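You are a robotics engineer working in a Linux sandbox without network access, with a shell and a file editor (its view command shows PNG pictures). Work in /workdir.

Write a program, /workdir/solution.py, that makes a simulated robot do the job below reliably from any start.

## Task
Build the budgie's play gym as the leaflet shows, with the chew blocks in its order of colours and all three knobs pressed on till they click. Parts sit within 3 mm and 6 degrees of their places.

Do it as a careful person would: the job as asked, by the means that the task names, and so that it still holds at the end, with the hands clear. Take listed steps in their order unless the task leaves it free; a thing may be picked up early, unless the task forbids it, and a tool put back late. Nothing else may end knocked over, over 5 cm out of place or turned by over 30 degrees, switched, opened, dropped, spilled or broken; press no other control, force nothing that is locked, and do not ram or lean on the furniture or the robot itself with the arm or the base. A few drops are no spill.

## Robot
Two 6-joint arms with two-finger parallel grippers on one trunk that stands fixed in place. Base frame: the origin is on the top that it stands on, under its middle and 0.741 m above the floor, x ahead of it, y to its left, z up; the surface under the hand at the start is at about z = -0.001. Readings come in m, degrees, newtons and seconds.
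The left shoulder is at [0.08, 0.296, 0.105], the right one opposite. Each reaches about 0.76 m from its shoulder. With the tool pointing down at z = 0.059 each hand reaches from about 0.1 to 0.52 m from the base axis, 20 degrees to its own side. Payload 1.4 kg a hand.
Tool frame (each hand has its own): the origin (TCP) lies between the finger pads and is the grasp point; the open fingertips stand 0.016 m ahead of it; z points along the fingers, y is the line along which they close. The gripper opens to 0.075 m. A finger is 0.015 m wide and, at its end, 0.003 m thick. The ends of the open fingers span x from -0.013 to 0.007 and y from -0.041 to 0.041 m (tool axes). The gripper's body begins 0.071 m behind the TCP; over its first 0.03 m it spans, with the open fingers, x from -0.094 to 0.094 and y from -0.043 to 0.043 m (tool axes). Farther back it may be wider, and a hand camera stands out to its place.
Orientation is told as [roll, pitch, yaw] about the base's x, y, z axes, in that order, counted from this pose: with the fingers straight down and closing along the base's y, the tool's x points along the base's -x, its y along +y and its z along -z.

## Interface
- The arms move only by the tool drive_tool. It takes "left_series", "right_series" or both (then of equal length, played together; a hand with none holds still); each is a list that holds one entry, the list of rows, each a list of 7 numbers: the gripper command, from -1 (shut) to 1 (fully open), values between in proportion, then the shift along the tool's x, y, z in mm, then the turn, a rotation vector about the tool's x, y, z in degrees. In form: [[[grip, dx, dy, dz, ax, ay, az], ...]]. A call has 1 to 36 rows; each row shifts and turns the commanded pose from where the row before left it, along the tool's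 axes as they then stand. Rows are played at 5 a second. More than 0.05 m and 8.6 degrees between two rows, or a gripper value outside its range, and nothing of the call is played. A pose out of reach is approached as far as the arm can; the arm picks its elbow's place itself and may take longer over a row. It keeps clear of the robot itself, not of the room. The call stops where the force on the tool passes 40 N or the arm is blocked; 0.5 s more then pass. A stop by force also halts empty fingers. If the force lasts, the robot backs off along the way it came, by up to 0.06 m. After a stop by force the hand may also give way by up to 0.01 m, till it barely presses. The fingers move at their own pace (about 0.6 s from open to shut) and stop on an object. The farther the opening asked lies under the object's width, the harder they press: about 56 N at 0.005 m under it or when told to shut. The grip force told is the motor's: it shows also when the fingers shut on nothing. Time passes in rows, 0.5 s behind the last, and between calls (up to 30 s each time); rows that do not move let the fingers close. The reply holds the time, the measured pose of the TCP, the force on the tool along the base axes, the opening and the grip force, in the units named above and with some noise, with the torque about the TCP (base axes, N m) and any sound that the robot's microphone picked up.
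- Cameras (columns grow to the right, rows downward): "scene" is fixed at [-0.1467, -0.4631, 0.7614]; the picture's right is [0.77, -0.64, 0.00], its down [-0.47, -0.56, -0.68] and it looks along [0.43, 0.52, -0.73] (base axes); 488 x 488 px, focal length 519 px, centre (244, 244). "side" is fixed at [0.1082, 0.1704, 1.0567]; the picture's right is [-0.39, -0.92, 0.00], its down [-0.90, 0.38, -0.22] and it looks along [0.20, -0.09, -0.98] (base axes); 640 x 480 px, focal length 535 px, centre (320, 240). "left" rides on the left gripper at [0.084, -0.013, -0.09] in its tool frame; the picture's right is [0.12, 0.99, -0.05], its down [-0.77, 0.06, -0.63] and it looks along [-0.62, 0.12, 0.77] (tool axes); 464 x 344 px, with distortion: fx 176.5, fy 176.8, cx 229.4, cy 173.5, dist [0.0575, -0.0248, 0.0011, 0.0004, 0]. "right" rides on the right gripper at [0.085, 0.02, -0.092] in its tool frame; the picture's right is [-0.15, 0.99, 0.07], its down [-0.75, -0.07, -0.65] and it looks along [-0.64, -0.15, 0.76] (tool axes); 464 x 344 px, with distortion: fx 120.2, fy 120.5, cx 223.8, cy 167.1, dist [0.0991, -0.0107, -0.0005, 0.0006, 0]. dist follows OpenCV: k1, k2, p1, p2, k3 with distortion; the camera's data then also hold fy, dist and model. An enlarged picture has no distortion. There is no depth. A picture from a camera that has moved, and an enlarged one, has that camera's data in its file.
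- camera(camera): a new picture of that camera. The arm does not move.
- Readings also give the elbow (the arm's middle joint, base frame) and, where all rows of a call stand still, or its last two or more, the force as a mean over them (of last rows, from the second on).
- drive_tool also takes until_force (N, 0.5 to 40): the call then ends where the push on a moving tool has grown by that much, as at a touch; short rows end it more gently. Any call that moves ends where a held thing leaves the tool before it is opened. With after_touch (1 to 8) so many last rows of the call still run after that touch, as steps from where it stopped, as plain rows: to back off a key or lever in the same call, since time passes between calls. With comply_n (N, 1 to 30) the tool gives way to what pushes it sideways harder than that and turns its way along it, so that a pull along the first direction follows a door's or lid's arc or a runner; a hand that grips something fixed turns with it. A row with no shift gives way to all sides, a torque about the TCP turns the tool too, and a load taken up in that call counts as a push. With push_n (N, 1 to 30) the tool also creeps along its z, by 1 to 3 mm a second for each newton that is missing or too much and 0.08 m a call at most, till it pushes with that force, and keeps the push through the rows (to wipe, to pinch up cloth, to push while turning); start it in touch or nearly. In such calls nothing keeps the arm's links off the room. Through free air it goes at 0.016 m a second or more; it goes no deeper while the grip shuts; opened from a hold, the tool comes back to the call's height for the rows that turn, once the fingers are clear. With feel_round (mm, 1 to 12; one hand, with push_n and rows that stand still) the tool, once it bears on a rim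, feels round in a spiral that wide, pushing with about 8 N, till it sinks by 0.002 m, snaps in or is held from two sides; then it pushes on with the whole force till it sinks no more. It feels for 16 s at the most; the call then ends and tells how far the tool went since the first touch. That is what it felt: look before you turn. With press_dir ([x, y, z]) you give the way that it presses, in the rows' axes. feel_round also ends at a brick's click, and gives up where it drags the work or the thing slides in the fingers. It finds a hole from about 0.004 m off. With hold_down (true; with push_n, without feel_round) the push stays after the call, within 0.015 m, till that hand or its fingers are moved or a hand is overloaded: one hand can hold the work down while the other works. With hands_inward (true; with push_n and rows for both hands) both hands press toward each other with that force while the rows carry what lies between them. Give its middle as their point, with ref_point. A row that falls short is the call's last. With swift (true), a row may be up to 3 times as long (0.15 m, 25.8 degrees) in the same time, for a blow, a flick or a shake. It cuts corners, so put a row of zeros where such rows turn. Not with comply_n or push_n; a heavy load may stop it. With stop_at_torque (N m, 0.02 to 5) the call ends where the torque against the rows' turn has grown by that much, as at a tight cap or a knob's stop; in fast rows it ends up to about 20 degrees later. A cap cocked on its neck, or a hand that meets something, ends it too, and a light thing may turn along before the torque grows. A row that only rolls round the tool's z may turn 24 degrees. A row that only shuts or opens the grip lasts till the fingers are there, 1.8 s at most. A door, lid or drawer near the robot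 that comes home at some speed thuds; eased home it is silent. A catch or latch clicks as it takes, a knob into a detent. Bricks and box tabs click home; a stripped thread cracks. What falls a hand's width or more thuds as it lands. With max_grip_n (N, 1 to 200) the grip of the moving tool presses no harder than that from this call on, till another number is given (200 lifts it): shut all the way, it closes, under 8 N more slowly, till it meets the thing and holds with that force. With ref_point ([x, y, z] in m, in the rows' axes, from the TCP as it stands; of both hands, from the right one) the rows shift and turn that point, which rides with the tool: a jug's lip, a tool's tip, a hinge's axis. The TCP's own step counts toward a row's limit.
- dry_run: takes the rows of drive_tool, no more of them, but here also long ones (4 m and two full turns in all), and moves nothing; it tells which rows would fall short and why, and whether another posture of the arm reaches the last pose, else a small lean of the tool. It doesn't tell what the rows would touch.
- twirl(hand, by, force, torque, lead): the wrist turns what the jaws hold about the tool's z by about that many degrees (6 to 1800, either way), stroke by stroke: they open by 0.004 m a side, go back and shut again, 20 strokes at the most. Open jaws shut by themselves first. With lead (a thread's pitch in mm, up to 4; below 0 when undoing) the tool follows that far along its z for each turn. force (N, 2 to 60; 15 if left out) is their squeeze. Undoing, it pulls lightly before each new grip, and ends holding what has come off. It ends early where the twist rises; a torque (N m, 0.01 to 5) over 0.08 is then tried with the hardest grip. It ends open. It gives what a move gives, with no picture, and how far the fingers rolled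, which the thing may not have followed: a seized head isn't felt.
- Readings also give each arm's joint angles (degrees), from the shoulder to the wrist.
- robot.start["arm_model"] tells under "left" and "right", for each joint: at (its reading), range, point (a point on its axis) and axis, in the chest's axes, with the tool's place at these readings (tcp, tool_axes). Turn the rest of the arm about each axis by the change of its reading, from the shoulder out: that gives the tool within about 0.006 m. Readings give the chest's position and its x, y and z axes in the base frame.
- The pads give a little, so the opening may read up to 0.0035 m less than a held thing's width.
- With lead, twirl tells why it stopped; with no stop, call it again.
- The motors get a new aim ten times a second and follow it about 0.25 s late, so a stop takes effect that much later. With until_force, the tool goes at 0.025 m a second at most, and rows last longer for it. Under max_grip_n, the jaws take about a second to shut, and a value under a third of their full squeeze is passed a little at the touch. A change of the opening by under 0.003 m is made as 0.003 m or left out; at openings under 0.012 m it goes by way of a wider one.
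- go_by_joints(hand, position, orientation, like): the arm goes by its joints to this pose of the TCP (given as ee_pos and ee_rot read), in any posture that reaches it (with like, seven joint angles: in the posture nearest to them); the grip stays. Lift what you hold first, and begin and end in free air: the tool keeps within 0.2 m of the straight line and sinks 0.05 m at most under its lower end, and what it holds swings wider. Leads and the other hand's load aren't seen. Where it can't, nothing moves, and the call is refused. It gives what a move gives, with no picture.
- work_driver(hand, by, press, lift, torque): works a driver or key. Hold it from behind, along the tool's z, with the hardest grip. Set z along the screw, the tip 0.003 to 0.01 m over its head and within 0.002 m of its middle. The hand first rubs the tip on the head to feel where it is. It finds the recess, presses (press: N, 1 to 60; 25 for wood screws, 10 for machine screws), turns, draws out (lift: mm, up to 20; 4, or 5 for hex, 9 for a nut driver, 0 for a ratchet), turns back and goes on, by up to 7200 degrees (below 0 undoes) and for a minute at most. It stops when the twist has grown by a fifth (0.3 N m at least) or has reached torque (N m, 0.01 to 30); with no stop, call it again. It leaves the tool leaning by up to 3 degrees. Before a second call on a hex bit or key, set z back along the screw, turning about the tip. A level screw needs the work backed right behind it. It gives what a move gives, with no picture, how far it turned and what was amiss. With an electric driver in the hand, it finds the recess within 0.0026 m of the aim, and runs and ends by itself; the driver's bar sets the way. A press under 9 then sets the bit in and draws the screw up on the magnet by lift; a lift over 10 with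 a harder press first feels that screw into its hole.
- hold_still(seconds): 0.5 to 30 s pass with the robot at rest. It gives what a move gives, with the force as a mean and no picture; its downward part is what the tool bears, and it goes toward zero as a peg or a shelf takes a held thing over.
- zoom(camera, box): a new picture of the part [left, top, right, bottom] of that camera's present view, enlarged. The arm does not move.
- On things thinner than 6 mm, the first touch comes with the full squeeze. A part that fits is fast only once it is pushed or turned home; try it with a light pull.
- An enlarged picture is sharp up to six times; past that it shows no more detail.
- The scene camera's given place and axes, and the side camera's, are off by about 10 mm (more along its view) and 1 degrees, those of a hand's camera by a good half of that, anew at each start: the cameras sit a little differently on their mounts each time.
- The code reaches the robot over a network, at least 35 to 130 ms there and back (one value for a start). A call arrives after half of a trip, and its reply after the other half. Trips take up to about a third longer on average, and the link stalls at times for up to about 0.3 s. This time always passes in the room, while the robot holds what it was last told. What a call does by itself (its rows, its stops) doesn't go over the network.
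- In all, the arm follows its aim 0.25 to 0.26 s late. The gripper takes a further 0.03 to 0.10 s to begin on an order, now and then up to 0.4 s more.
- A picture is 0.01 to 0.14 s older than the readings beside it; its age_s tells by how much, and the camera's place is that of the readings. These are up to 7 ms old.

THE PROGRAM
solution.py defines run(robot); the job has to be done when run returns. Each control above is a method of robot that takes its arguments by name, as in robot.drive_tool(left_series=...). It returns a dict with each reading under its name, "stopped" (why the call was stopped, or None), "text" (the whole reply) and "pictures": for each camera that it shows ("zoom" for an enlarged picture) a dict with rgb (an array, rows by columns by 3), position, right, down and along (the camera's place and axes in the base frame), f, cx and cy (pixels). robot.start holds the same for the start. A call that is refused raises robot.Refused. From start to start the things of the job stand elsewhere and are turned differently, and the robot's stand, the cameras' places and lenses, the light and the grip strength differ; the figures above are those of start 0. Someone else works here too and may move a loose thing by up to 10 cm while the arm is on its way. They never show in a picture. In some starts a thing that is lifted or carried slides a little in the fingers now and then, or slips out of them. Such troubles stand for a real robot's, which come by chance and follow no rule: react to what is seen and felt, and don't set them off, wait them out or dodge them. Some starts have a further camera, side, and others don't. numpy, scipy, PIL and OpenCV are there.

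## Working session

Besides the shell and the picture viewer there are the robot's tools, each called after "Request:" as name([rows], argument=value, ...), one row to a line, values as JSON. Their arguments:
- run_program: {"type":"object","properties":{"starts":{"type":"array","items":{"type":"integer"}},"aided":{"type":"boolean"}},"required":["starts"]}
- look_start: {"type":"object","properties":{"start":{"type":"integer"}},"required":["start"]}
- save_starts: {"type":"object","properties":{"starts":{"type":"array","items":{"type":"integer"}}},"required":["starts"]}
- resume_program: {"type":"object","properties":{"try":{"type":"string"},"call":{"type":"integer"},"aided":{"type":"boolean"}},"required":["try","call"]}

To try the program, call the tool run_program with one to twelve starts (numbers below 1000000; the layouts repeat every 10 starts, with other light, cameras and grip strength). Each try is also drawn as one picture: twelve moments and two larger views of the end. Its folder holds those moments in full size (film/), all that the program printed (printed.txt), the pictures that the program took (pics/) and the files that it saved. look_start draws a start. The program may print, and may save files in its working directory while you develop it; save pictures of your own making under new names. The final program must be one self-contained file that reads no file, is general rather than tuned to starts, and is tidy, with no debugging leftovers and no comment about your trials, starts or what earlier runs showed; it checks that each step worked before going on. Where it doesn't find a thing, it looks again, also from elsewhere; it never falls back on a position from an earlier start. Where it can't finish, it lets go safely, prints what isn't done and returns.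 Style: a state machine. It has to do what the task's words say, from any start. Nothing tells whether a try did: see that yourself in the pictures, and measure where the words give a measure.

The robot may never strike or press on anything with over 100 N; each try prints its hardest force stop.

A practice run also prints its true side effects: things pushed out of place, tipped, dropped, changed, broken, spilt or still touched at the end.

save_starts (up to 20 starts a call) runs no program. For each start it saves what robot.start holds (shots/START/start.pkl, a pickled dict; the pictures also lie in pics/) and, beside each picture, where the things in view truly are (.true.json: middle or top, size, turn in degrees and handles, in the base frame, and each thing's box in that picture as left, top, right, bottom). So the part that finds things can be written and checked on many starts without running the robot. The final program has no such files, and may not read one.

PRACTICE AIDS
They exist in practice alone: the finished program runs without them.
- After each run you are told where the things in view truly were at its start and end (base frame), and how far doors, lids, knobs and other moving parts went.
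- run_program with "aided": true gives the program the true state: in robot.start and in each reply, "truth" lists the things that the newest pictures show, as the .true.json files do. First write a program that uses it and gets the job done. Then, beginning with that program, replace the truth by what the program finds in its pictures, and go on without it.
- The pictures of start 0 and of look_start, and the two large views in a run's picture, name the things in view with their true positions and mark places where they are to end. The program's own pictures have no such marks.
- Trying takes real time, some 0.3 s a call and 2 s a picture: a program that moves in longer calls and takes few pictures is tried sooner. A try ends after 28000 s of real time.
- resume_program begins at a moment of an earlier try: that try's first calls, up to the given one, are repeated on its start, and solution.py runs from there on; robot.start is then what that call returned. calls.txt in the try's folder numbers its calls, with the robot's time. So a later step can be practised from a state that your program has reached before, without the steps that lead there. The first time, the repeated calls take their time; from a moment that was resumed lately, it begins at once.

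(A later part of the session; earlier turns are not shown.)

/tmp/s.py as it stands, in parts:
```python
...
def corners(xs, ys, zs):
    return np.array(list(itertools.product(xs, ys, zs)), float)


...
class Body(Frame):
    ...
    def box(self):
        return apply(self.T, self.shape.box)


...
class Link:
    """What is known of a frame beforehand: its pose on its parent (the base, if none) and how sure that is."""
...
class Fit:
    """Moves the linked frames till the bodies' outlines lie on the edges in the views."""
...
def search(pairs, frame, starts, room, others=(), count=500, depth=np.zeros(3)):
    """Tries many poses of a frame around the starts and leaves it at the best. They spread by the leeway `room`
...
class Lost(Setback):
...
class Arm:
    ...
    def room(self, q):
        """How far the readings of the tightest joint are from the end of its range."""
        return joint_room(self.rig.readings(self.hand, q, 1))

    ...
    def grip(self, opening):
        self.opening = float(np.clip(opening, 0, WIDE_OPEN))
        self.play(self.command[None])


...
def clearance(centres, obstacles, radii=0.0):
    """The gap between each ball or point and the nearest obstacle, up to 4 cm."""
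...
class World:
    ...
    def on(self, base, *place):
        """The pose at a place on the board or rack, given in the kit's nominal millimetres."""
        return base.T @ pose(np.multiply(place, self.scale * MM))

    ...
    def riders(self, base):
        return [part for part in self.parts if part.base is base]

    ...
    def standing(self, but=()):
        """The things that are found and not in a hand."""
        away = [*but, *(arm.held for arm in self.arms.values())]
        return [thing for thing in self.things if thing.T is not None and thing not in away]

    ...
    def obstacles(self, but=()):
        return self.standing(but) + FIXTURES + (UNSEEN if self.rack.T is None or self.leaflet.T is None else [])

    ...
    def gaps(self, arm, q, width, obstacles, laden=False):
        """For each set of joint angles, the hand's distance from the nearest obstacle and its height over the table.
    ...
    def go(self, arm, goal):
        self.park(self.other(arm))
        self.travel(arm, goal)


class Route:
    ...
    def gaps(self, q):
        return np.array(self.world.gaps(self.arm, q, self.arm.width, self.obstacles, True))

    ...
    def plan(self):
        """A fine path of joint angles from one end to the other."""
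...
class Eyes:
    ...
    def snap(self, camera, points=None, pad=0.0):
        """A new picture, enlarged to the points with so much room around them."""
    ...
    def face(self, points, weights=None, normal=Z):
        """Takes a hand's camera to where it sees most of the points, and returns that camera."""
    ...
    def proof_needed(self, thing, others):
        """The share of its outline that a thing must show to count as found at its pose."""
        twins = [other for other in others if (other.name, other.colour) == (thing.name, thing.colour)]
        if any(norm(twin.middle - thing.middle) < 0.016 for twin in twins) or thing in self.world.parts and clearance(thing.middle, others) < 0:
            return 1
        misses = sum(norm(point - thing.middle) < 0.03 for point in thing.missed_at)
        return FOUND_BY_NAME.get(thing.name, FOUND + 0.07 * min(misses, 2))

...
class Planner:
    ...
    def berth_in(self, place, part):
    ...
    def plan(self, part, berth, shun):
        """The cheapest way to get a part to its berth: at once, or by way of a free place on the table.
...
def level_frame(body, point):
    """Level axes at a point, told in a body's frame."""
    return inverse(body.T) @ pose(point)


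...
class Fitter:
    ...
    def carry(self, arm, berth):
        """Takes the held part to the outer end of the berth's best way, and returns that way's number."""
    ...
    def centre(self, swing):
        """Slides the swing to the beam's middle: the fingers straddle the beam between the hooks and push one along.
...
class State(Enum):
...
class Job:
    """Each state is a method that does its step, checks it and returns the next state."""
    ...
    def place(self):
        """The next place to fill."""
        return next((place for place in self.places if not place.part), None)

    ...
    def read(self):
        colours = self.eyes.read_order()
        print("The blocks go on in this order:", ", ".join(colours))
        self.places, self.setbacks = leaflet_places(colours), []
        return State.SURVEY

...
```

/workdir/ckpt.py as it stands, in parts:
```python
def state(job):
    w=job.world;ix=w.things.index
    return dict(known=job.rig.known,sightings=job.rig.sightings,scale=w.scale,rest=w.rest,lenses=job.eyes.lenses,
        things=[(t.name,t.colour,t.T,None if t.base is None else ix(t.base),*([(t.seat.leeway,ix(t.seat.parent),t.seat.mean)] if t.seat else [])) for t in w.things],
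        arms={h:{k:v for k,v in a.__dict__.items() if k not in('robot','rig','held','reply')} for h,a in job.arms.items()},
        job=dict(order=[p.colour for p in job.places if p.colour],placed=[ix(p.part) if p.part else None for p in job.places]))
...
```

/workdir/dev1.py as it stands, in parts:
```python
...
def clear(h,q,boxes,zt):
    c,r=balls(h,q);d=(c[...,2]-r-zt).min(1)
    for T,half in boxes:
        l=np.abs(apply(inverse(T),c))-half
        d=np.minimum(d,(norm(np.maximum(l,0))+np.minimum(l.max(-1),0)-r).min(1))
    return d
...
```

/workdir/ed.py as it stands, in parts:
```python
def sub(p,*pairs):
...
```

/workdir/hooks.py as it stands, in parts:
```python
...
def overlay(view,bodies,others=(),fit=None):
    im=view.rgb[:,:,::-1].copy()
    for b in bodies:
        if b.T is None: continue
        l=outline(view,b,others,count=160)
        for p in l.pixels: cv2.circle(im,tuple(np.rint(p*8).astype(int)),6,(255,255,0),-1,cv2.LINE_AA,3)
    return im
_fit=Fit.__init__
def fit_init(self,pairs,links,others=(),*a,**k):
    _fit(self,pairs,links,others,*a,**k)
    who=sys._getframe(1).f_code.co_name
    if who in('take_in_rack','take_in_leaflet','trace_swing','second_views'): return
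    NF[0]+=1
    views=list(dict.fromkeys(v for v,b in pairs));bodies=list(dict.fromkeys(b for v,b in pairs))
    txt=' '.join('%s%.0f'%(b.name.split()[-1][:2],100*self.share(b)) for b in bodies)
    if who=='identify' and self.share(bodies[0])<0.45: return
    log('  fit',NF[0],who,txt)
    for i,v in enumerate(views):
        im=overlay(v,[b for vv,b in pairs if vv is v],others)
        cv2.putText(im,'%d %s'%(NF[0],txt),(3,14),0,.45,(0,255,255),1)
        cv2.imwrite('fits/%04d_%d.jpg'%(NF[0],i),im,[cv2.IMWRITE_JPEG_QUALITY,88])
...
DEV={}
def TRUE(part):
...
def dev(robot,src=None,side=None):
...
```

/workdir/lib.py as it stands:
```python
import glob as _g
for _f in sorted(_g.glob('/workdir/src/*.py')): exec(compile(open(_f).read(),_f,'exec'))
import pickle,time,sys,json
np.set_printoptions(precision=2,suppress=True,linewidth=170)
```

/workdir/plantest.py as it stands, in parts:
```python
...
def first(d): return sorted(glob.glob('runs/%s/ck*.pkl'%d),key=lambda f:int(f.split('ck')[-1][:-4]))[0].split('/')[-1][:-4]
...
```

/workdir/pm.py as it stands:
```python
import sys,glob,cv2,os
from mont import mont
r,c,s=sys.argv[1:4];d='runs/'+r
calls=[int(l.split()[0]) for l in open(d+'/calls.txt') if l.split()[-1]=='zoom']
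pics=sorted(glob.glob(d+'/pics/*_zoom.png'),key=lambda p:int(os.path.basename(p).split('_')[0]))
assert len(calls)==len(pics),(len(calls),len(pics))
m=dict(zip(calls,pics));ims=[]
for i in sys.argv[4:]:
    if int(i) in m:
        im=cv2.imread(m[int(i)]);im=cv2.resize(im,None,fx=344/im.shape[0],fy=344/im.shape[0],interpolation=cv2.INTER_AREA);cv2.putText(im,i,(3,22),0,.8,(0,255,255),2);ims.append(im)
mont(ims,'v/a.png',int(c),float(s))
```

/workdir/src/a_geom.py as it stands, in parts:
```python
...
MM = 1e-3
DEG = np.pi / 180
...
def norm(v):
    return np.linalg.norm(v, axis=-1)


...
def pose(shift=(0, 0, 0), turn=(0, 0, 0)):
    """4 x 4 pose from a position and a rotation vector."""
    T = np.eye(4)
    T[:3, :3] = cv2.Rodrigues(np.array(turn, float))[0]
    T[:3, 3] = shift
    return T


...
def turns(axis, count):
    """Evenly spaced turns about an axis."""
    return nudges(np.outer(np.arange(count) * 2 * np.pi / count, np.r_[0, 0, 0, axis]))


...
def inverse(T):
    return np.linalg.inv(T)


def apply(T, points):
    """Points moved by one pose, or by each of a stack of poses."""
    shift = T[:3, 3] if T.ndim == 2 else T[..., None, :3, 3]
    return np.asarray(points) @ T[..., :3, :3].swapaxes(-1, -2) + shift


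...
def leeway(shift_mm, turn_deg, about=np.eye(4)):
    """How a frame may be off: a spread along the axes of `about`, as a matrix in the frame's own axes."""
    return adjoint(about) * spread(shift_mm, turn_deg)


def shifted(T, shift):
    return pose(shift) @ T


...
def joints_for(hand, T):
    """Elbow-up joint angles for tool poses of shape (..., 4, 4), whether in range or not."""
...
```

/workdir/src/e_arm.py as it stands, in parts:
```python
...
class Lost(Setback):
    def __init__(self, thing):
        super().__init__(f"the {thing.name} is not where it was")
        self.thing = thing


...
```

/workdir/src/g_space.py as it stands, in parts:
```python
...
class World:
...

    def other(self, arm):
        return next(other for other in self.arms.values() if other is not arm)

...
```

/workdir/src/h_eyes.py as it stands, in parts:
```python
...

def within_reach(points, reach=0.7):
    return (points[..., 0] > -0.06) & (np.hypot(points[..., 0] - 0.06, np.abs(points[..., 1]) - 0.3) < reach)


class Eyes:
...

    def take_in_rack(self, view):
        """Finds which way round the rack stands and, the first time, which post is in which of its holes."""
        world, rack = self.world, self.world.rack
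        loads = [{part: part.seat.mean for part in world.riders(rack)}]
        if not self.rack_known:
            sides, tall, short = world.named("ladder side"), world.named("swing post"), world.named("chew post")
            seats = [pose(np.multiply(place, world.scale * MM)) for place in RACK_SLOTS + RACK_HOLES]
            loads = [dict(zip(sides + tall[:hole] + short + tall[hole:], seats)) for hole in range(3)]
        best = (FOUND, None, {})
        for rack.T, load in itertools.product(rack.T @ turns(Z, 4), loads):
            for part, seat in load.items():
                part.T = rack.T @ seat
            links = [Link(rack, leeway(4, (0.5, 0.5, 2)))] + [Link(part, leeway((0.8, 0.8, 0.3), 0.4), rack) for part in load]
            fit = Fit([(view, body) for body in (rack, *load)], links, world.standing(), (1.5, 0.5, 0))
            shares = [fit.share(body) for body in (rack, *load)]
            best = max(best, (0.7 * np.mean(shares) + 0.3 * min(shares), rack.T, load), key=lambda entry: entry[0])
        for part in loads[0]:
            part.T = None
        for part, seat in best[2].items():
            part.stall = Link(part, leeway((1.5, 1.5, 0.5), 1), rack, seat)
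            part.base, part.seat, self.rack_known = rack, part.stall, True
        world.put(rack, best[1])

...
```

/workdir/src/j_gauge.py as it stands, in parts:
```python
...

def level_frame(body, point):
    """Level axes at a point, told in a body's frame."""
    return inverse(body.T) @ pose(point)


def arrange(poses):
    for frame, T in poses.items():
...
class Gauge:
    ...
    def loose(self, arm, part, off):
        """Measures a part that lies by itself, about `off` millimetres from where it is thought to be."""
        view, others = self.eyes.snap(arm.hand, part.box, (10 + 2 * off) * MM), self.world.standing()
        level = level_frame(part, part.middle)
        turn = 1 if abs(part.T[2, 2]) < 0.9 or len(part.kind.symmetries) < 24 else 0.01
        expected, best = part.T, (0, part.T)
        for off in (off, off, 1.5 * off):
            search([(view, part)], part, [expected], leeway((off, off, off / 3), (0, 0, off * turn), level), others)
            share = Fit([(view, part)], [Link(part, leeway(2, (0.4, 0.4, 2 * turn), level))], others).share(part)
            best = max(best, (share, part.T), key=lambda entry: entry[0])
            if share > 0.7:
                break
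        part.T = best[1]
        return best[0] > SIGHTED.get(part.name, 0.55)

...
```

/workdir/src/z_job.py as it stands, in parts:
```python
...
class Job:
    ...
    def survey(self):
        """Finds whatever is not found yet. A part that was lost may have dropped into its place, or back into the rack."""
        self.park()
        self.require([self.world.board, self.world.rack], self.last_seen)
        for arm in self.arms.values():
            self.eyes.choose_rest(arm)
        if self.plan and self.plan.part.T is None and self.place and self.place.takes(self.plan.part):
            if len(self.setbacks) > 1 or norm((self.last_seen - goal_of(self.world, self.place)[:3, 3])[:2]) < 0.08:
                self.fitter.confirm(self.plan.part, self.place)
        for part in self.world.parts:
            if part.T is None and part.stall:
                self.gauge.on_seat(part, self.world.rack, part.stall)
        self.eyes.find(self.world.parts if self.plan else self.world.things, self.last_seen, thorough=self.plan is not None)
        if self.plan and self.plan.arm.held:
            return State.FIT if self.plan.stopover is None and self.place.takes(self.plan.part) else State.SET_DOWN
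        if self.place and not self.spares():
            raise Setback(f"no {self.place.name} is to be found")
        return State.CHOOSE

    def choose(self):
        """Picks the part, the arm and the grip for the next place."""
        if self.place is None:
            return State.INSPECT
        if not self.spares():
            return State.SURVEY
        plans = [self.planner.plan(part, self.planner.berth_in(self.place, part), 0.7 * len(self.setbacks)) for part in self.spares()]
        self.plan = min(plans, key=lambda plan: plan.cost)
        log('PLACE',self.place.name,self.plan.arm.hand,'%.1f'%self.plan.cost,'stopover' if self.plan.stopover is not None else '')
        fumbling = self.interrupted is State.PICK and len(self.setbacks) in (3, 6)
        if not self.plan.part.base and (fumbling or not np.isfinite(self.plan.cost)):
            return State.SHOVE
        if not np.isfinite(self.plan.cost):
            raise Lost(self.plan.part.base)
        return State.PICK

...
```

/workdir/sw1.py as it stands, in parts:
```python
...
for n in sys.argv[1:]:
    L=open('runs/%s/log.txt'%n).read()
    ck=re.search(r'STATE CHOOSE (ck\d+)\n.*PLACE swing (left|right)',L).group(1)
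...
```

```bash
cd /workdir && sed -n '/^def search/,$p' src/c_vision.py; sed -n '/^def leeway/,/^def /p;/^def levelled/,/^def /p' src/*.py; sed -n '/^class Shape/,/^class Body/p' src/b_shapes.py
```

```text
def search(pairs, frame, starts, room, others=(), count=500, depth=np.zeros(3)):
    """Tries many poses of a frame around the starts and leaves it at the best. They spread by the leeway `room`
    and along the base frame's vector `depth`. Unless it is the camera's frame, the bodies move along with it."""

    def move_to(T):
        frame.T = T
        for body, seat in seats.items():
            body.T = T @ seat

    def lines_at(T):
        move_to(T)
        lines = [(view, body, outline(view, body, others, 70)) for view, body in pairs]
        return [entry for entry in lines if len(entry[2].points) >= 8]

    def misfit(poses, lines, blur):
        total, points = np.full(len(poses), 6.0), 10
        for view, body, line in lines:
            to_camera = inverse(view.T) @ poses @ seats[body] if seats else inverse(poses @ view.mount) @ body.T
            pixels = view.pixels(apply(to_camera, line.points))
            if (view, body) not in scatter:
                scatter[view, body] = np.median(norm(pixels - pixels[0]))
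            tolerance = np.clip(blur * scatter[view, body], 2.5, 30)
            slant = np.rint(np.arctan2(line.normals[:, 1], line.normals[:, 0]) / np.pi * SLANTS).astype(int) % SLANTS
            at = np.clip(np.rint(pixels), 0, view.size - 1).astype(int)
            gaps = np.minimum(view.edge_gaps(body.colour)[slant, at[..., 1], at[..., 0]] / tolerance, 1)
            total, points = total + np.where(view.inside(pixels, 0), gaps, 0.8).sum(1), points + len(slant)
        return total / points

    seats = {body: inverse(frame.T) @ body.T for view, body in pairs if view.frame is not frame}
    scatter, free = {}, np.r_[room.any(0), depth.any()]
    tips = [(1.0, T, T, np.zeros(7)) for T in starts]
    for width, keep in ((1.0, 8), (0.35, 5), (0.15, 3), (0.06, 2), (0.025, 1)):
        tried = []
        for _, _, origin, away in tips:
            number = count * max(1, 6 // len(tips)) if width == 1 else 200
            aways = away + np.vstack([np.zeros(7), CHANCE.normal(size=(number, 7)) * free * width])
            poses = origin @ nudges(aways[:, :6] @ room.T)
            poses[:, :3, 3] += aways[:, 6:] * depth
            costs = misfit(poses, lines_at(poses[0]), 0.35 * width) + 0.004 * (aways ** 2).sum(1)
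            tried += [(costs[i], poses[i], origin, aways[i]) for i in np.argsort(costs)[:max(1, keep // len(tips))]]
        tips = sorted(tried, key=lambda tip: tip[0])[:keep]
    move_to(tips[0][1])


def camera_pose(picture):
    T = pose(picture["position"])
    T[:3, :3] = Rotation.from_matrix(np.c_[picture["right"], picture["down"], picture["along"]]).as_matrix()
    return T
def leeway(shift_mm, turn_deg, about=np.eye(4)):
    """How a frame may be off: a spread along the axes of `about`, as a matrix in the frame's own axes."""
    return adjoint(about) * spread(shift_mm, turn_deg)


def shifted(T, shift):
def levelled(T, z):
    return pose((*T[:2, 3], z), np.arctan2(T[1, 0], T[0, 0]) * Z)


def offset(T, goal, point=np.zeros(3)):
class Shape:
    """Pieces drawn in millimetres, joined and scaled to metres."""

    def __init__(self, pieces, scale=1.0):
        edges = np.vstack([piece[0] for piece in pieces])
        cuts = np.ceil(norm(edges[:, 1] - edges[:, 0]) / 8).astype(int)
        index = np.concatenate([np.arange(n) for n in cuts])[:, None]
        edges = np.repeat(edges, cuts, 0)
        self.run = (edges[:, 1] - edges[:, 0]) / np.repeat(cuts, cuts)[:, None] * scale * MM
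        self.start = edges[:, 0] * scale * MM + index * self.run
        self.faces = edges[:, 2:]
        self.crease = (edges[:, 2] * edges[:, 3]).sum(1) < 0.75
        hulls = [ConvexHull(cloud * scale * MM) for piece in pieces for cloud in piece[1]]
        self.solids = [np.unique(hull.equations.round(6), axis=0) for hull in hulls]
        self.points = np.vstack([hull.points[hull.vertices] for hull in hulls])
        self.low, self.high = self.points.min(0), self.points.max(0)
        self.middle = (self.low + self.high) / 2
        self.radius = norm(self.points - self.middle).max()
        self.box = corners(*zip(self.low, self.high))
        self.skin = self.start[np.unique(np.rint(self.start / (9 * MM)), axis=0, return_index=True)[1]]

    def distance(self, points):
        """How far points, in the shape's own frame, are outside it at least."""
        flat = points.reshape(-1, 3).T
        return np.min([(planes[:, :3] @ flat + planes[:, 3:]).max(0) for planes in self.solids], 0).reshape(points.shape[:-1])

    def hides(self, eye, points, margin):
        """Whether the shape, grown by the margin, lies between the eye and each point."""
        hidden = np.zeros(len(points), bool)
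        for planes in self.solids:
            gap = planes[:, :3] @ eye + planes[:, 3] - margin
            rate = (points - eye) @ planes[:, :3].T + 1e-12
            crossing = -gap / rate
            hidden |= np.where(rate < 0, crossing, 0).max(1, initial=0) < np.where(rate > 0, crossing, 1).min(1, initial=1)
        return hidden


# ---------------------------------------------------------------- the kit, in millimetres at its nominal size

BOARD_TOP, POST_FOOT = 30, 10
POST_HOLES, CHEW_HOLE, CUP_HOLE, SLOTS = ((-115, 58), (25, 58)), (100, 45), (92, -43), ((-55, -4), (-55, -64))
RACK_TOP = 24
RACK_HOLES, RACK_SLOTS = ((-60, -55, 6), (0, -55, 6), (60, -55, 6)), ((0, 0, 12), (0, 50, 12))
NOTCHES, NOTCH_DEPTH = ((-36, 36), (0, 60), (36, 84)), 11
HOOK_HEIGHT, HOOK_SEAT, HOOK_RADIUS, WIRE_RADIUS, WIRE_SPAN = 86, 87, 9.4, 1.4, 39
PAGE = pose((0, 0, 3), Y * 30 * DEG) @ frame_from((0, 0, 0), Z, -X)


def board_pieces():
    return ([box_piece((-140, 140), (-85, 85), (3, BOARD_TOP)), hole_rim(*CUP_HOLE, BOARD_TOP, 22.35, 0.8)]
            + [hole_rim(*hole, BOARD_TOP, 9.25, 0.8) for hole in (*POST_HOLES, CHEW_HOLE)]
            + [slot_rim(*slot, BOARD_TOP, 108.8, 10.6, 0.8) for slot in SLOTS])


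def rack_pieces():
    return ([box_piece((-85, 85), (-80, 75), (0, RACK_TOP), 0.3)] + [hole_rim(*hole[:2], RACK_TOP, 10.9, 0.3) for hole in RACK_HOLES]
            + [slot_rim(*slot[:2], RACK_TOP, 112, 13.5, 0.3) for slot in RACK_SLOTS])


def plan_pieces():
    """The leaflet's picture of the board from above."""
    return [moved(box_piece((64, 177.5), (11, 79.5), (-0.1, 0)), PAGE)]


def leaflet_pieces():
    """The sheet with the lines that frame its pictures, and its stand."""
    lines = [((-201.5, v), (201.5, v)) for v in (7.3, 94, 182, 269.5)]
    lines += [((u, 7.3), (u, 269.5)) for u in (-201.5, -121.5, 40.5, 201.5)] + [((u, 94), (u, 269.5)) for u in (-40.5, 121.5)]
    printed = np.array([[(*a, 0), (*b, 0), Z, 0.5 * Z] for a, b in lines], float), []
    stand = np.zeros((0, 4, 3)), [np.array([(x, y, z) for x, z in ((8, 0), (170, 0), (125, 200)) for y in (-140, 140)], float)]
    return [moved(piece, PAGE) for piece in (box_piece((-210, 210), (0, 300), (-2, 0)), printed)] + plan_pieces() + [stand]


def ball_pieces():
    """A tennis ball in its tray."""
    ball = turned_piece([(33 * np.sin(a), 35 - 33 * np.cos(a)) for a in np.linspace(0, np.pi, 13)], [(1, 11)])
    return [ball, (np.zeros((0, 4, 3)), rod_piece((0, 0, 0), (0, 0, 20), 70)[1])]


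def side_pieces():
    rim, clouds, thick = [(-53.8, 0)], [], (-4.9, 4.9)
    for x, top in NOTCHES:
        left, right, floor = max(x - 18, -53.8), min(x + 18, 53.8), top - NOTCH_DEPTH
        notch = [(4.85, floor), (4.85, top - 0.9), (5.85, top)]
        rim += [(left, top), *((x - u, z) for u, z in notch[::-1]), *((x + u, z) for u, z in notch), (right, top)]
        clouds += [corners(xs, thick, (0, z)) for xs, z in (((left, 53.8), floor), ((left, x - 4.85), top), ((x + 4.85, 53.8), top))]
    points = np.array([(x, 0, z) for x, z in rim + [(53.8, 0)]], float)
    normals = unit(np.cross(np.roll(points, -1, 0) - points, Y))
    edges = []
    for i, (here, there) in enumerate(zip(points, np.roll(points, -1, 0))):
        edges += [[here + y * Y, there + y * Y, normals[i], np.sign(y) * Y] for y in thick]
        if np.cross(normals[i - 1], normals[i])[1] > 0:
            edges.append([here + thick[0] * Y, here + thick[1] * Y, normals[i - 1], normals[i]])
    return [(np.array(edges), clouds)]


def rung_pieces():
    upper = [(7, 21.5), (4.5, 24), (4.5, 41.1), (3.6, 42), (0, 42)]
    return [turned_piece([(r, -z) for r, z in upper[::-1]] + upper, [(1, 3), (3, 6), (6, 8)])]


def post_pieces(length, shoulder):
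    return [turned_piece([(0, 0), (7.8, 0), (9, 1.2), (9, shoulder), (5, shoulder), (5, length - 1.2), (3.8, length), (0, length)],
                         [(1, 3), (4, 6)])]


def pierced_pieces(x, width, height):
    rim = hole_rim(x, 0, height / 2, 5.4, 0.75)
    return [box_piece((x - width / 2, x + width / 2), (-width / 2, width / 2), (-height / 2, height / 2), 0.25),
            rim, moved(rim, spin(X, np.pi))]


def beam_pieces():
    return pierced_pieces(70, 24, 12) + pierced_pieces(-70, 24, 12) + [rod_piece((-58, 0, 0), (58, 0, 0), 6)]


def cup_pieces():
    return [turned_piece([(0, 0), (20.7, 0), (22, 1.3), (22, 34), (18.7, 34), (18.7, 3)], [(1, 3)])]


def knob_pieces(radius, height):
    dome = [(radius, 0.77 * height), (0.81 * radius, 0.93 * height), (0.4 * radius, height), (0, height)]
    return [turned_piece([(0, 0), (radius - 0.3, 0), (radius, 0.3)] + dome, [(1, 5)]), moved(hole_rim(0, 0, 0, 5.2, 0.8), spin(X, np.pi))]


def swing_pieces():
    bar = turned_piece([(0, -45), (6, -45), (7, -44), (7, 44), (6, 45), (0, 45)], [(1, 4)])
    hook = [(HOOK_RADIUS * np.cos(a), HOOK_HEIGHT + HOOK_RADIUS * np.sin(a)) for a in np.linspace(0, np.pi, 5)]
    path = [(0, 7), (0, 43), (HOOK_RADIUS, 63), *hook, (-HOOK_RADIUS, HOOK_HEIGHT - 5)]
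    return [moved(bar, spin(Y, np.pi / 2))] + [
        rod_piece((x, *a), (x, *b), WIRE_RADIUS) for x in (-WIRE_SPAN, WIRE_SPAN) for a, b in zip(path, path[1:])]


# ---------------------------------------------------------------- the robot's own shapes, in millimetres

FINGER = np.array([(16, -5, 7, -0.15, 3), (-10.9, -28.6, 7, 0.75, 7.7), (-28, -45, 7, 1.93, 14.8), (-48, -97, 7, 3.1, 23.2)])
FINGERS = {side: Shape(loft_pieces(FINGER * [1, 1, 1, side, side])) for side in (1, -1)}
SLIDES = {side: Shape([box_piece((-97, 8), sorted((3 * side, 28 * side)), (-75, -48))]) for side in (1, -1)}
PALM = Shape([box_piece((-97, 8), (-43, 43), (-82, -58)), rod_piece((-44, 0, -200), (-44, 0, -82), 33)])
CAMERA = Shape([box_piece((-14, 14), (-14, 14), (-28, -2))])
LIMBS = [Shape([box_piece((-38, 38), (-38, 38), (-35, length + 35))]) for length in (264, 252, 74)]
WRIST_MOTOR = Shape([rod_piece((0, 0, 0), (0, 0, 85), 32)])
ARM_FOOT = Shape([box_piece((-45, 45), (-115, 115), (-115, -98)), rod_piece((0, 0, -105), (0, 0, 45), 55)])
FOOT_GUARD = Shape([rod_piece((-5, -122, -103), (-5, 122, -103), 46)])
SHOULDER_SWEEP = Shape([rod_piece((0, 0, -15), (0, 0, 85), 78)])
POLE = Shape([turned_piece([(53, -10), (45, 55), (33, 70), (33, 105), (0, 105)], [(0, 3)]), rod_piece((0, 0, 100), (-250, 0, 850), 18)])


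def hand_balls():
    """Balls that fill the gripper, as rows of x, y, z, radius and the share of the opening that adds to y."""
    balls = [(x, y, -70, 14, 0) for x in (-4, -30, -58, -85) for y in (-30, 0, 30)]
    balls += [(-44, 0, -105, 34, 0), (-44, 0, -135, 34, 0), (-86, 0, -96, 17, 0)] + [(x, 0, x / 5 - 120, 10, 0) for x in (0, 20, 40, 60)]
    for side in (1, -1):
        balls += [(x, 15 * side, -58, 14, side / 2) for x in (-5, -31, -58, -85)]
        for z in (14.3, 9, 3, -4, -12, -21, -32, -44):
            back, front, inner, outer = (np.interp(-z, -FINGER[:, 0], FINGER[:, k]) for k in range(1, 5))
            r = (outer - inner) / 2
            xs = np.linspace(back + 1.3 * r, front - r, 1 + int((front - back) / max(5.5, 2.6 * r)))
            balls += [(x, side * (inner + r), z, r, side / 2) for x in xs]
    return np.array(balls) * [MM, MM, MM, MM, 1]


HAND_BALLS = hand_balls()
```

```bash
cd /workdir && sed -n 130,147p runs/048_start314/calls.txt | tr '\n' ';'; python3 pm.py 048_start314 3 0.9 131 134 141 148 149 151; cp runs/048_start314/film/04_225s.png v/b.png; python3 - <<'E'
import cv2
im=cv2.imread('/workdir/runs/048_start314/film/07_614s.png');print(im.shape)
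a=cv2.imread('/workdir/v/a.png');c=cv2.resize(im[60:260,60:260],(a.shape[0],a.shape[0]),interpolation=cv2.INTER_CUBIC)
import numpy as np
cv2.imwrite('/workdir/v/a.png',np.hstack([a,c]))
E
sed -n '/^class Fit/,/^def search/p' src/c_vision.py
```

```text
130 207.1 s drive_tool;131 207.2 s zoom;132 207.3 s zoom;133 210.0 s drive_tool;134 210.1 s zoom;135 210.2 s zoom;136 212.2 s drive_tool;137 213.7 s drive_tool;138 214.9 s drive_tool;139 215.9 s drive_tool;140 217.8 s drive_tool;141 217.8 s zoom;142 222.2 s drive_tool;143 223.0 s go_by_joints;144 224.2 s drive_tool;145 225.4 s drive_tool;146 228.0 s drive_tool;147 231.7 s drive_tool;(400, 640, 3)
class Fit:
    """Moves the linked frames till the bodies' outlines lie on the edges in the views."""

    def __init__(self, pairs, links, others=(), stages=(2.0, 1.0, 0.5, 0.2, 0.0)):
        self.pairs, self.links, self.others = pairs, links, others
        self.slots = {link.frame: slice(6 * i, 6 * i + 6) for i, link in enumerate(links)}
        prior = self.priors()[0]
        doubt = np.linalg.inv(prior.T @ prior)
        for stage in stages:
            self.matches = [match for pair in pairs if (match := self.match(*pair, doubt * stage ** 2))]
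            for _ in range(3):
                self.step()

    def priors(self):
        J, errors = np.zeros((6 * len(self.links),) * 2), []
        for link in self.links:
            rows, weight = self.slots[link.frame], inverse(link.leeway)
            J[rows, rows] = weight
            if link.parent in self.slots:
                J[rows, self.slots[link.parent]] = -weight @ adjoint(inverse(link.relative()))
            errors.append(weight @ twist(inverse(link.relative()) @ link.mean))
        return J, np.concatenate(errors)

    def slopes(self, view, body, line):
        """The outline's pixels, and how they move along their normals as each frame moves."""
        to_camera = inverse(view.T) @ body.T
        seen = apply(to_camera, line.points)
        pull = np.c_[line.normals, -(line.normals * seen[:, :2]).sum(1) / seen[:, 2]] * view.f / seen[:, 2:]
        pull = pull @ to_camera[:3, :3]
        own = np.c_[pull, np.cross(line.points, pull)]
        J = np.zeros((len(seen), 6 * len(self.links)))
        if body in self.slots:
            J[:, self.slots[body]] += own
        if view.frame in self.slots:
            J[:, self.slots[view.frame]] -= own @ adjoint(inverse(body.T) @ view.frame.T)
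        return view.pixels(seen), J

    def match(self, view, body, doubt):
        line = outline(view, body, self.others)
        if len(line.points) < 8:
            return None
        J = self.slopes(view, body, line)[1]
        noise = np.hypot(0.85 if body.name == "leaflet" else 0.35, 0.15 * MM * view.f / line.depth)
        reach = np.clip(np.sqrt(np.einsum("ij,jk,ik->i", J, doubt, J)) + 3 * noise, 1.5, 22)
        offsets, clarity = edge_offsets(view, line, body.colour, reach)
        return view, body, line, line.pixels + offsets[:, None] * line.normals, clarity, noise, reach

    def step(self):
        J, errors = self.priors()
        H, g = J.T @ J, J.T @ errors
        self.support = {}
        for view, body, line, found, clarity, noise, reach in self.matches:
            pixels, J = self.slopes(view, body, line)
            errors = ((found - pixels) * line.normals).sum(1)
            weights = clarity / (1 + (errors / (0.5 * reach)) ** 2) ** 2 / noise ** 2 * 0.15
            H, g = H + J.T @ (weights[:, None] * J), g + J.T @ (weights * errors)
            self.support[view, body] = (np.abs(errors) < 0.5 + 2 * noise) & (clarity > 0.2)
        self.covariance = np.linalg.inv(H)
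        change = self.covariance @ g
        for frame, rows in self.slots.items():
            frame.T = frame.T @ pose(change[rows][:3], change[rows][3:])

    def hits(self, *bodies, camera=None):
        """For each point of the bodies' outlines that the views show, or those of one camera, whether it lies on an edge."""
        return np.concatenate([[], *(hit for (view, body), hit in self.support.items() if body in bodies and camera in (None, view.frame))])

    def share(self, *bodies):
        return self.hits(*bodies).sum() / (len(self.hits(*bodies)) + 10)

    def agreement(self, camera, *bodies):
        """The bodies' share in one camera's views. It counts as fair where those show little of them."""
        hits = self.hits(*bodies, camera=camera)
        return (hits.sum() + 45) / (len(hits) + 60)

    def lacks(self, body):
        """Whether the body should show in the views and does not."""
        return len(self.hits(body)) > 60 and self.hits(body).mean() < 0.38

    def doubt(self, frame, point):
        """The standard deviation of a point of a frame along its worst direction."""
        J, rows = adjoint(pose(-point))[:3], self.slots[frame]
        return np.sqrt(np.linalg.eigvalsh(J @ self.covariance[rows, rows] @ J.T)[-1])


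def search(pairs, frame, starts, room, others=(), count=500, depth=np.zeros(3)):
```

View /workdir/v/a.png

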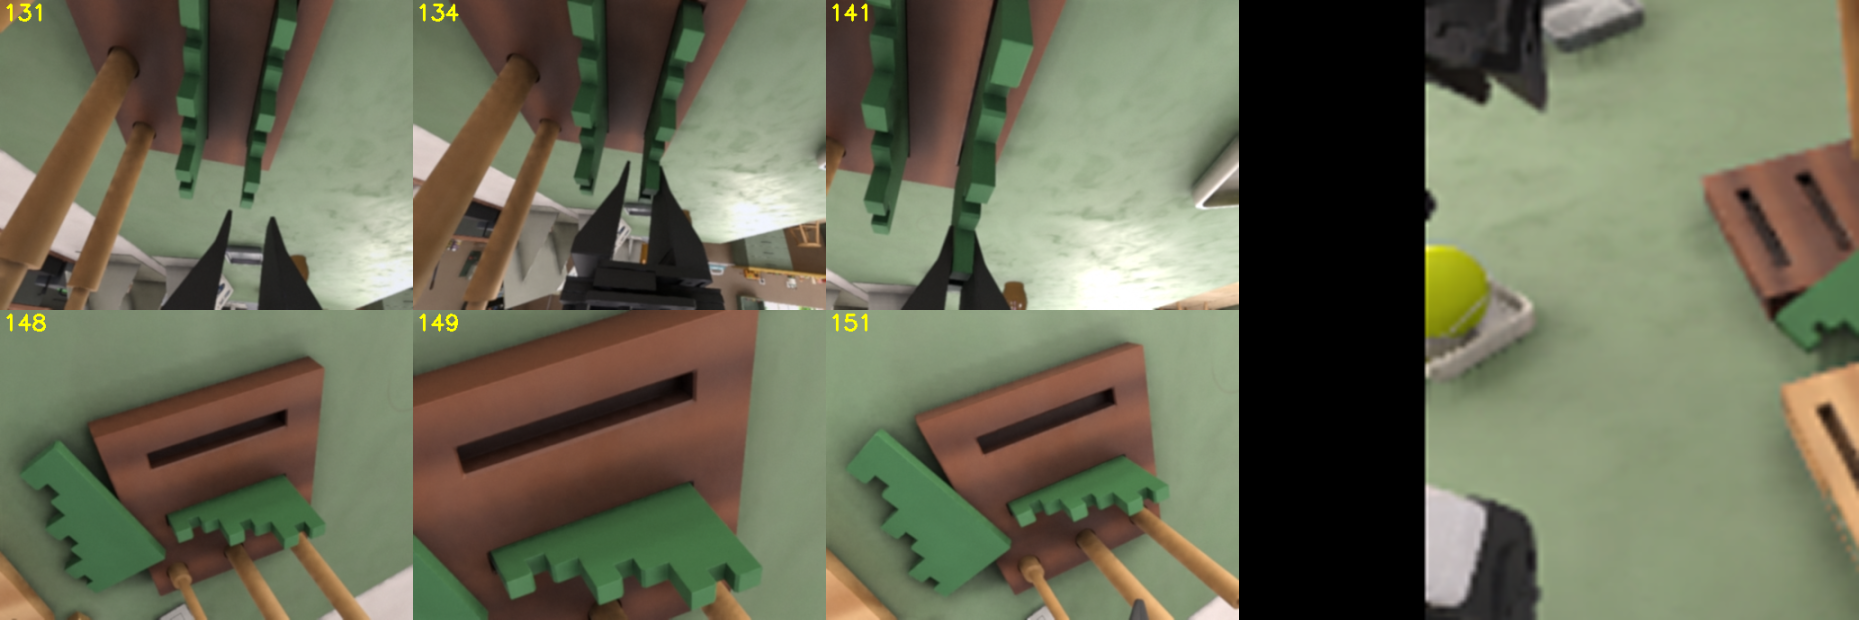

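```bash
cd /workdir && grep -H "^FIT: the .* is not where it was\|^SET_DOWN: the .* is not where" runs/0[2-4]*/printed.txt | grep -v "board" | sed 's/runs\///;s/\/printed.txt//;s/ is not where it was//' | uniq -c | tr '\n' ';'; echo; ls -d runs/0[3-4]* | wc -l; grep -H "STOPPED" runs/0[2-4]*/log.txt | grep -i "left\|slip\|held" | sed 's/runs\///;s/\/log.txt//' | cut -c1-60 | tr '\n' ';'; echo; sed -n '/^COLOURS/,/^class View/p' src/c_vision.py | head -40
```

```text
      1 025_start140:SET_DOWN: the purple knob;      1 025_start148:SET_DOWN: the purple knob;      1 027_start140:FIT: the beam;      1 027_start140:FIT: the swing;      1 031_start155:FIT: the swing;      1 040_start189:SET_DOWN: the swing;      1 048_start314:FIT: the ladder side;
87
024_start133: 609  709.6 STOPPED stopped in row 2 (left hand;025_start140: 692  832.7 STOPPED stopped in row 18 (left han;025_start148: 655  825.5 STOPPED stopped in row 27 (right ha;027_start140: 742  862.2 STOPPED stopped in row 6 (left hand;031_start155: 849  965.2 STOPPED stopped in row 7 (left hand;035_start164: 125  213.6 STOPPED stopped in row 6 (left hand;037_start175: 887  948.4 STOPPED stopped in row 6 (left hand;
COLOURS = {  # hue from, to; saturation from, to
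    "wood": (20, 48, 0.30, 0.72), "rack": (5, 38, 0.28, 0.75), "orange": (12, 34, 0.64, 1), "yellow": (36, 62, 0.58, 1),
    "green": (80, 155, 0, 1), "blue": (200, 236, 0.36, 1), "purple": (248, 305, 0.28, 1), "pink": (315, 365, 0.28, 0.60),
    "red": (342, 374, 0.62, 1), "lime": (56, 88, 0.6, 1), "white": (-180, 540, 0, 0.33)}
TONES = (np.arange(256, dtype=np.float32) / 255) ** 1.7
SLANTS = 8
CHANCE = np.random.default_rng(0)


class Frame:
    """Something with a pose in the base frame that a fit may correct."""

    def __init__(self, T):
        self.T = T


class Body(Frame):
    def __init__(self, name, shape, T=None, colour=None, margin=0.0):
        super().__init__(T)
        self.name, self.shape, self.colour, self.margin = name, shape, colour, margin

    @property
    def middle(self):
        return apply(self.T, self.shape.middle)

    @property
    def box(self):
        return apply(self.T, self.shape.box)


def hidden_by(bodies, eye, points, extra=0.0):
    """Which of the points the bodies, grown by so much extra, hide from the eye."""
    hidden = np.zeros(len(points), bool)
    rays = points - eye
    for body in bodies:
        nearest = np.clip(rays @ (body.middle - eye) / (rays * rays).sum(1), 0, 1)
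        near = ~hidden & (norm(eye + nearest[:, None] * rays - body.middle) < body.shape.radius + body.margin + extra)
        if near.any():
            local = inverse(body.T)
            hidden[near] = body.shape.hides(apply(local, eye), apply(local, points[near]), body.margin + extra)
```

```bash
cd /workdir && sed -n '/^def palette_of/,/^class Link/p' src/c_vision.py; cat ed.py | head -30
```

```text
def palette_of(picture):
    """The colours as a camera shows them. The green parts are a deeper green than the table, which fills most of its picture."""
    hue, saturation, value = tints(picture["rgb"])
    table = np.median(np.r_[saturation[(np.abs(hue - 120) < 55) & (saturation > 0.07) & (value > 0.12)], 0.28])
    return COLOURS | {"green": (*COLOURS["green"][:2], np.clip(table + 0.08, 0.2, 0.42), 1)}


class View:
    """A picture without distortion, taken by a camera that sits at `mount` on `frame`."""

    def __init__(self, picture, palette, frame, mount, blockers):
        self.rgb, self.f, self.palette = picture["rgb"], picture["f"], palette
        self.centre = np.array([picture["cx"], picture["cy"]]) - 0.5
        self.size = np.array(self.rgb.shape[1::-1])
        self.frame, self.mount, self.blockers = frame, mount, list(blockers)
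        self.tone = cv2.GaussianBlur(TONES[self.rgb], (0, 0), 0.7)
        self.hsv = tints(self.rgb)
        self.masks, self.gaps = {}, {}

    @property
    def T(self):
        return self.frame.T @ self.mount

    def pixels(self, seen):
        """Pixels of points given in the camera's frame."""
        return seen[..., :2] / np.maximum(seen[..., 2:], 1e-4) * self.f + self.centre

    def project(self, points):
        return self.pixels(apply(inverse(self.T), points))

    def inside(self, pixels, border=3):
        return ((pixels >= border) & (pixels <= self.size - 1 - border)).all(-1)

    def rays(self, pixels):
        flat = (np.asarray(pixels, float) - self.centre) / self.f
        return np.concatenate([flat, np.ones_like(flat[..., :1])], -1) @ self.T[:3, :3].T

    def on_level(self, pixels, z):
        """Where the rays through the pixels come down to a height."""
        rays, eye = self.rays(pixels), self.T[:3, 3]
        return eye + rays * (z - eye[2]) / np.minimum(rays[..., 2:], -1e-3)

    def mask(self, colour):
        if colour not in self.masks:
            first, last, pale, deep = self.palette[colour]
            hue, saturation, value = self.hsv
            mask = ((hue - first) % 360 <= last - first) & (saturation >= pale) & (saturation <= deep) & (value > 0.07)
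            if colour == "white":
                grey = value * (1 - saturation)
                mask &= (grey > min(1.3 * np.median(grey), 0.6)) & ((saturation < 0.15) | (np.abs(hue - 124) > 46))
            self.masks[colour] = mask.astype(np.uint8)
        return self.masks[colour]

    def edge_gaps(self, colour):
        """For each slant of an edge, every pixel's distance to the next such edge that borders on the colour."""
        if colour not in self.gaps:
            contrast = 0.5 * np.log(self.tone + 0.04)
            gx, gy = cv2.Sobel(contrast, -1, 1, 0), cv2.Sobel(contrast, -1, 0, 1)
            edges = cv2.Canny((gx * 125).astype(np.int16), (gy * 125).astype(np.int16), 18, 40, L2gradient=True) > 0
            if colour:
                edges &= cv2.dilate(self.mask(colour), np.ones((5, 5), np.uint8)) > 0
            slant = np.arctan2(2 * (gx * gy).sum(2), (gx * gx - gy * gy).sum(2)) / (2 * np.pi) * SLANTS
            self.gaps[colour] = np.stack([np.minimum(cv2.distanceTransform(
                (~(edges & (np.abs((slant - k + SLANTS / 2) % SLANTS - SLANTS / 2) < 0.95))).astype(np.uint8),
                cv2.DIST_L2, 3), 250).astype(np.uint8) for k in range(SLANTS)])
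        return self.gaps[colour]


def sample(image, pixels):
    return cv2.remap(image, pixels.astype(np.float32), None, cv2.INTER_LINEAR, borderMode=cv2.BORDER_REPLICATE)


@dataclass
class Outline:
    """Points on the edges that a body shows in a view."""
    points: np.ndarray
    pixels: np.ndarray
    normals: np.ndarray
    depth: np.ndarray
    rim: np.ndarray
    shown: float  # the share of the whole outline that nothing else hides


def outline(view, body, others=(), count=250):
    shape, to_camera = body.shape, inverse(view.T) @ body.T
    facing = np.einsum("ekj,ej->ek", shape.faces, inverse(to_camera)[:3, 3] - shape.start) > 0
    rim = facing[:, 0] != facing[:, 1]
    edges = np.flatnonzero(rim | (facing[:, 0] & shape.crease))
    start = view.pixels(apply(to_camera, shape.start[edges]))
    run = view.pixels(apply(to_camera, shape.start[edges] + shape.run[edges])) - start
    ends = np.r_[0, np.cumsum(norm(run) * (view.inside(start, -20) & view.inside(start + run, -20)))]
    marks = np.arange(1, ends[-1], max(ends[-1] / count, 2))
    k = np.searchsorted(ends, marks) - 1
    points = shape.start[edges[k]] + ((marks - ends[k]) / np.diff(ends)[k])[:, None] * shape.run[edges[k]]
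    seen = apply(to_camera, points)
    pixels, normals = view.pixels(seen), unit(run[k, ::-1] * [1, -1])
    outward = view.pixels(apply(to_camera, points + 0.1 * MM * shape.faces[edges[k]].sum(1))) - pixels
    normals *= np.where((outward * normals).sum(1) < 0, -1, 1)[:, None]
    eye, others = view.T[:3, 3], [other for other in (*view.blockers, *others) if other is not body]
    whole = ~hidden_by([body], eye, apply(body.T, points), -1.1 * MM - body.margin)
    keep = whole & view.inside(pixels)
    keep[keep] = ~hidden_by(others, eye, apply(body.T, points[keep]))
    shown = keep.sum() / max(whole.sum(), 1) * view.inside(start, -20).mean()
    return Outline(points[keep], pixels[keep], normals[keep], seen[keep, 2], rim[edges[k]][keep], shown)


def edge_offsets(view, line, colour, reach):
    """For each outline point: the offset along its normal to the likeliest edge, and how clear that edge is."""
    half = int(np.ceil(reach.max())) + 3
    steps = np.arange(-half, half + 0.1, 0.5)
    track = line.pixels[:, None] + steps[:, None] * line.normals[:, None]
    aside = 1.2 * (line.normals[:, ::-1] * [1, -1])[:, None]
    left, middle, right = (sample(view.tone, track + k * aside) for k in (-1, 0, 1))
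    across = norm((left + middle + right)[:, 3:] - (left + middle + right)[:, :-3]) / 4.5
    along = norm((right - left)[:, 1:-2] + (right - left)[:, 2:-1]) / 4.8
    steps = steps[2:-3] + 0.25
    before, peak, after = across[:, :-2], across[:, 1:-1], across[:, 2:]
    level = 2 * (middle[:, 2:-3].mean(2) + 0.04)
    strength = np.maximum((peak - 1.5 * along[:, 1:-1]) / level - 0.012, 0) * (peak >= before) * (peak > after)
    clarity = strength / (strength + 0.04)
    if colour:
        tinted = cv2.dilate(sample(view.mask(colour), track - 2 * line.normals[:, None]), np.ones((1, 5), np.uint8))
        either = cv2.dilate(tinted, np.ones((1, 9), np.uint8), anchor=(0, 0))
        clarity = clarity * (0.3 + 0.7 * np.where(line.rim[:, None], tinted, either)[:, 2:-3])
    best = np.arange(len(peak)), (clarity * np.maximum(1 - (steps / (reach[:, None] + 1)) ** 2, 0) ** 2).argmax(1)
    fine = (before - after)[best] / np.minimum((before - 2 * peak + after)[best], -1e-6) / 4
    return steps[best[1]] + np.clip(fine, -0.25, 0.25), clarity[best] * (best[1] > 0)


@dataclass
class Link:
def sub(p,*pairs):
    import glob
    p=glob.glob('/workdir/src/'+p+'*')[0];s=open(p).read()
    for a,b in zip(pairs[::2],pairs[1::2]):
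        if '…' in a:
            x,y=a.split('…');i=s.index(x);j=s.index(y,i+len(x))+len(y);s=s[:i]+b+s[j:]
        else:
            assert a in s,(p,a)
            s=s.replace(a,b)
    open(p,'w').write(s)
```

```bash
cd /workdir && sed -n '/^def shifted/,/^def levelled/p;/^def products/,/^def /p;/^def corners/,/^def /p' src/a_geom.py | head -40 && python3 - <<'E'
from ed import sub
sub('c','''        self.masks, self.gaps = {}, {}

''','''        self.masks, self.gaps, self.known = {}, {}, np.zeros(self.rgb.shape[:2], np.uint8)

''','''    def edge_gaps(self, colour):
''','''    def discount(self, bodies):
        """Keeps the edges of known bodies out of later searches."""
        for line in (outline(self, body, bodies, 2000) for body in bodies):
            for pixel, depth in zip(np.rint(line.pixels).astype(int).tolist(), line.depth):
                cv2.circle(self.known, pixel, 2 + int(MM * self.f / depth), 1, -1)
        self.gaps.clear()

    def edge_gaps(self, colour):
''','''18, 40, L2gradient=True) > 0
''','''18, 40, L2gradient=True) > 0
            edges &= self.known == 0
''')
sub('g','''    def other(self, arm):
''','''    def propped(self, part):
        """Whether a loose part lies on or against the board or the rack."""
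        return not part.base and clearance(apply(part.T, part.shape.skin), [self.board, self.rack]).min() < 4 * MM

    def settled(self, shape, poses):
        """The poses that a shape tips into when it is let down onto the board or the rack in the given level ones.
        Those in which it would miss them or tumble off are left out."""
        points, slopes = apply(poses, shape.skin), corners(*[np.linspace(-0.7, 0.7, 29)] * 2, [0])
        middles, depths = points.mean(1), self.rig.table - points[..., 2]
        for base in (self.board, self.rack):
            over = np.abs(apply(inverse(base.T), points) - base.shape.middle) < base.shape.high - base.shape.middle
            depths += base.shape.high[2] * over[..., :2].all(2)
        rises = np.array([(depths - (points - middles[:, None]) @ slope).max(1) for slope in slopes])
        return [pose(middle + rise * Z, np.cross(slope, Z)) @ shifted(T, -middle)
                for T, middle, rise, slope in zip(poses, middles, rises.min(0), slopes[rises.argmin(0)]) if rise > 3 * MM and norm(slope) < 0.69]

    def other(self, arm):
''')
sub('h','''    def take_in_rack(self, view):
''','''    def find_fallen(self, part, base):
        """Looks for a part on the board or the rack, or propped against it, by the edges that nothing else accounts for."""
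        others, reach = self.world.standing(), part.shape.radius
        view = self.snap(self.face(base.box[1::2]), base.box, 0.02 + reach)
        group, stand = [(view, body) for body in (base, *self.world.riders(base))], leeway(5, 0.7, level_frame(view.frame, base.middle))
        search(group, view.frame, [view.frame.T], stand, others)
        Fit(group, [Link(view.frame, stand)], others)
        view.discount(others)
        spots = apply(base.T, corners(*(np.arange(base.shape.low[k] - 0.8 * reach, base.shape.high[k] + reach, 0.025) for k in (0, 1)), [0]))
        best = (0, None)
        for rest, turn in itertools.product(part.kind.rests, turns(Z, 12)):
            level = inverse(rest) @ pose(apply(rest, part.shape.middle))
            starts = self.world.settled(part.shape, np.array([pose(spot) @ turn @ rest for spot in spots]))
            part.T = starts[0]
            search([(view, part)], part, starts, leeway((9, 9, 2), (3, 3, 10), level), others, 200)
            share = Fit([(view, part)], [Link(part, leeway(2, 2, level))], others).share(part) * min(outline(view, part, others).shown / 0.65, 1)
            best = max(best, (share - self.proof_needed(part, others), part.T), key=lambda entry: entry[0])
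            log('FALLEN',view,part,share,others)
        part.T = best[1]
        log('  fallen',base.name,'%.2f'%best[0],TRUE(part) if part.T is not None else '')

    def take_in_rack(self, view):
''','''def within_reach(''','''def level_frame(body, point):
    """Level axes at a point, told in a body's frame."""
    return inverse(body.T) @ pose(point)


def within_reach(''')
sub('j','''def level_frame(body, point):
    """Level axes at a point, told in a body's frame."""
    return inverse(body.T) @ pose(point)


''','','''        expected, best = part.T, (0, part.T)
''','''        expected, best, tilt = part.T, (0, part.T), 3 * self.world.propped(part)
''','''(0, 0, off * turn)''','''(tilt, tilt, off * turn)''','''(0.4, 0.4, 2 * turn)''','''(0.4 + tilt, 0.4 + tilt, 2 * turn)''')
sub('z','''        if self.plan and self.plan.arm.held:
            return State.FIT''','''        if self.plan and self.plan.part.T is None:
            for base in 2 * sorted((self.world.board, self.world.rack), key=lambda base: norm(base.middle - self.last_seen)):
                if self.plan.part.T is None:
                    self.eyes.find_fallen(self.plan.part, base)
        if self.plan and self.plan.arm.held:
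            return State.FIT''','''key=lambda plan: plan.cost)
        log('PLACE\'''','''key=lambda plan: plan.cost - 20 * self.world.propped(plan.part))
        log('PLACE\'''','''"""Picks the part, the arm and the grip for the next place."""''','''"""Picks the part, the arm and the grip for the next place. A part that has fallen where it is in the way goes first."""''')
E
cat >> hooks.py <<'E'

_log=log;FB=[]
def log(*a):
    if a[0]=='FALLEN':
        FB.append((a[3],a[2].T,a[1],a[2],a[4]));return
    if a[0]=='  fallen':
        FB.sort(key=lambda e:-e[0]);s,T,v,p,o=FB[0];keep=p.T;p.T=T;NF[0]+=1
        im=overlay(v,[p],o);g=v.edge_gaps(p.colour).min(0)==0;e=im//2;e[g]=255
        cv2.imwrite('fits/%04d_0.jpg'%NF[0],im);cv2.imwrite('fits/%04d_1.jpg'%NF[0],e)
        pickle.dump((dict(rgb=v.rgb,f=v.f,cx=v.centre[0]+.5,cy=v.centre[1]+.5),v.palette,v.frame.T,v.mount,state(DEV['job']),DEV['job'].world.things.index(p),a[1],DEV.get('truth')),open('fallen%d.pkl'%NF[0],'wb'))
        a=(*a,'pic',NF[0],*['%.2f'%e[0] for e in FB[:5]],TRUE(p));p.T=keep;FB.clear()
    _log(*a)
E
sed -i "s/'trace_swing','second_views'/'trace_swing','second_views','find_fallen'/" hooks.py
cat > drops.py <<'E'
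def arm_drops(plan):
    """plan: list of (place name, base name, (x,y) mm on base); job ends after the last one is fitted."""
    todo=list(plan);_fit=Job.fit
    def fit(self):
        if todo and self.place.name==todo[0][0]:
            name,base,xy=todo.pop(0);w=self.world;arm=self.plan.arm;part=arm.held
            self.fitter.carry(arm,self.planner.berth_in(self.place,part))
            target=w.on(getattr(w,base),*xy,0)[:3,3]
            for up in np.arange(0.04,0.3,0.01):
                T=shifted(arm.T,np.r_[(target-part.middle)[:2],w.rig.table+up-part.box[:,2].min()])
                q=joints_for(arm.hand,T)
                if w.gaps(arm,q[None],0.05,w.obstacles(),True)[0][0]>0.012 and arm.room(q[None])[0]>DEG:
                    w.go(arm,q);break
            log('DROP',name,base,xy,up)
            arm.held=None;arm.grip(arm.width+0.025);arm.grip(arm.width)
            raise Lost(part)
        last=not todo and all(p.T is not None and not self.world.propped(p) for p in self.world.parts if p is not self.plan.part)
        r=_fit(self)
        return State.GIVE_UP if last else r
    Job.fit=fit
E
cat > solution.py <<'EOT'
exec(open('/workdir/lib.py').read());exec(open('/workdir/hooks.py').read());exec(open('/workdir/drops.py').read())
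PATIENCE=4
n=int(os.getcwd().split('start')[-1])
arm_drops({314:[('rung','board',(60,0))],
 311:[('ladder side','board',(135,0)),('rung','board',(60,-88)),('chew post','board',(50,10))],
 313:[('ladder side','rack',(0,55)),('rung','board',(148,0)),('chew post','rack',(0,30))]}[n])
def run(robot): dev(robot,side=True)
EOT
python3 -c "exec(open('lib.py').read())"
```

```text
def products(firsts, seconds):
    return (np.asarray(firsts)[:, None] @ seconds).reshape(-1, 4, 4)


def inverse(T):
def shifted(T, shift):
    return pose(shift) @ T


def levelled(T, z):
```

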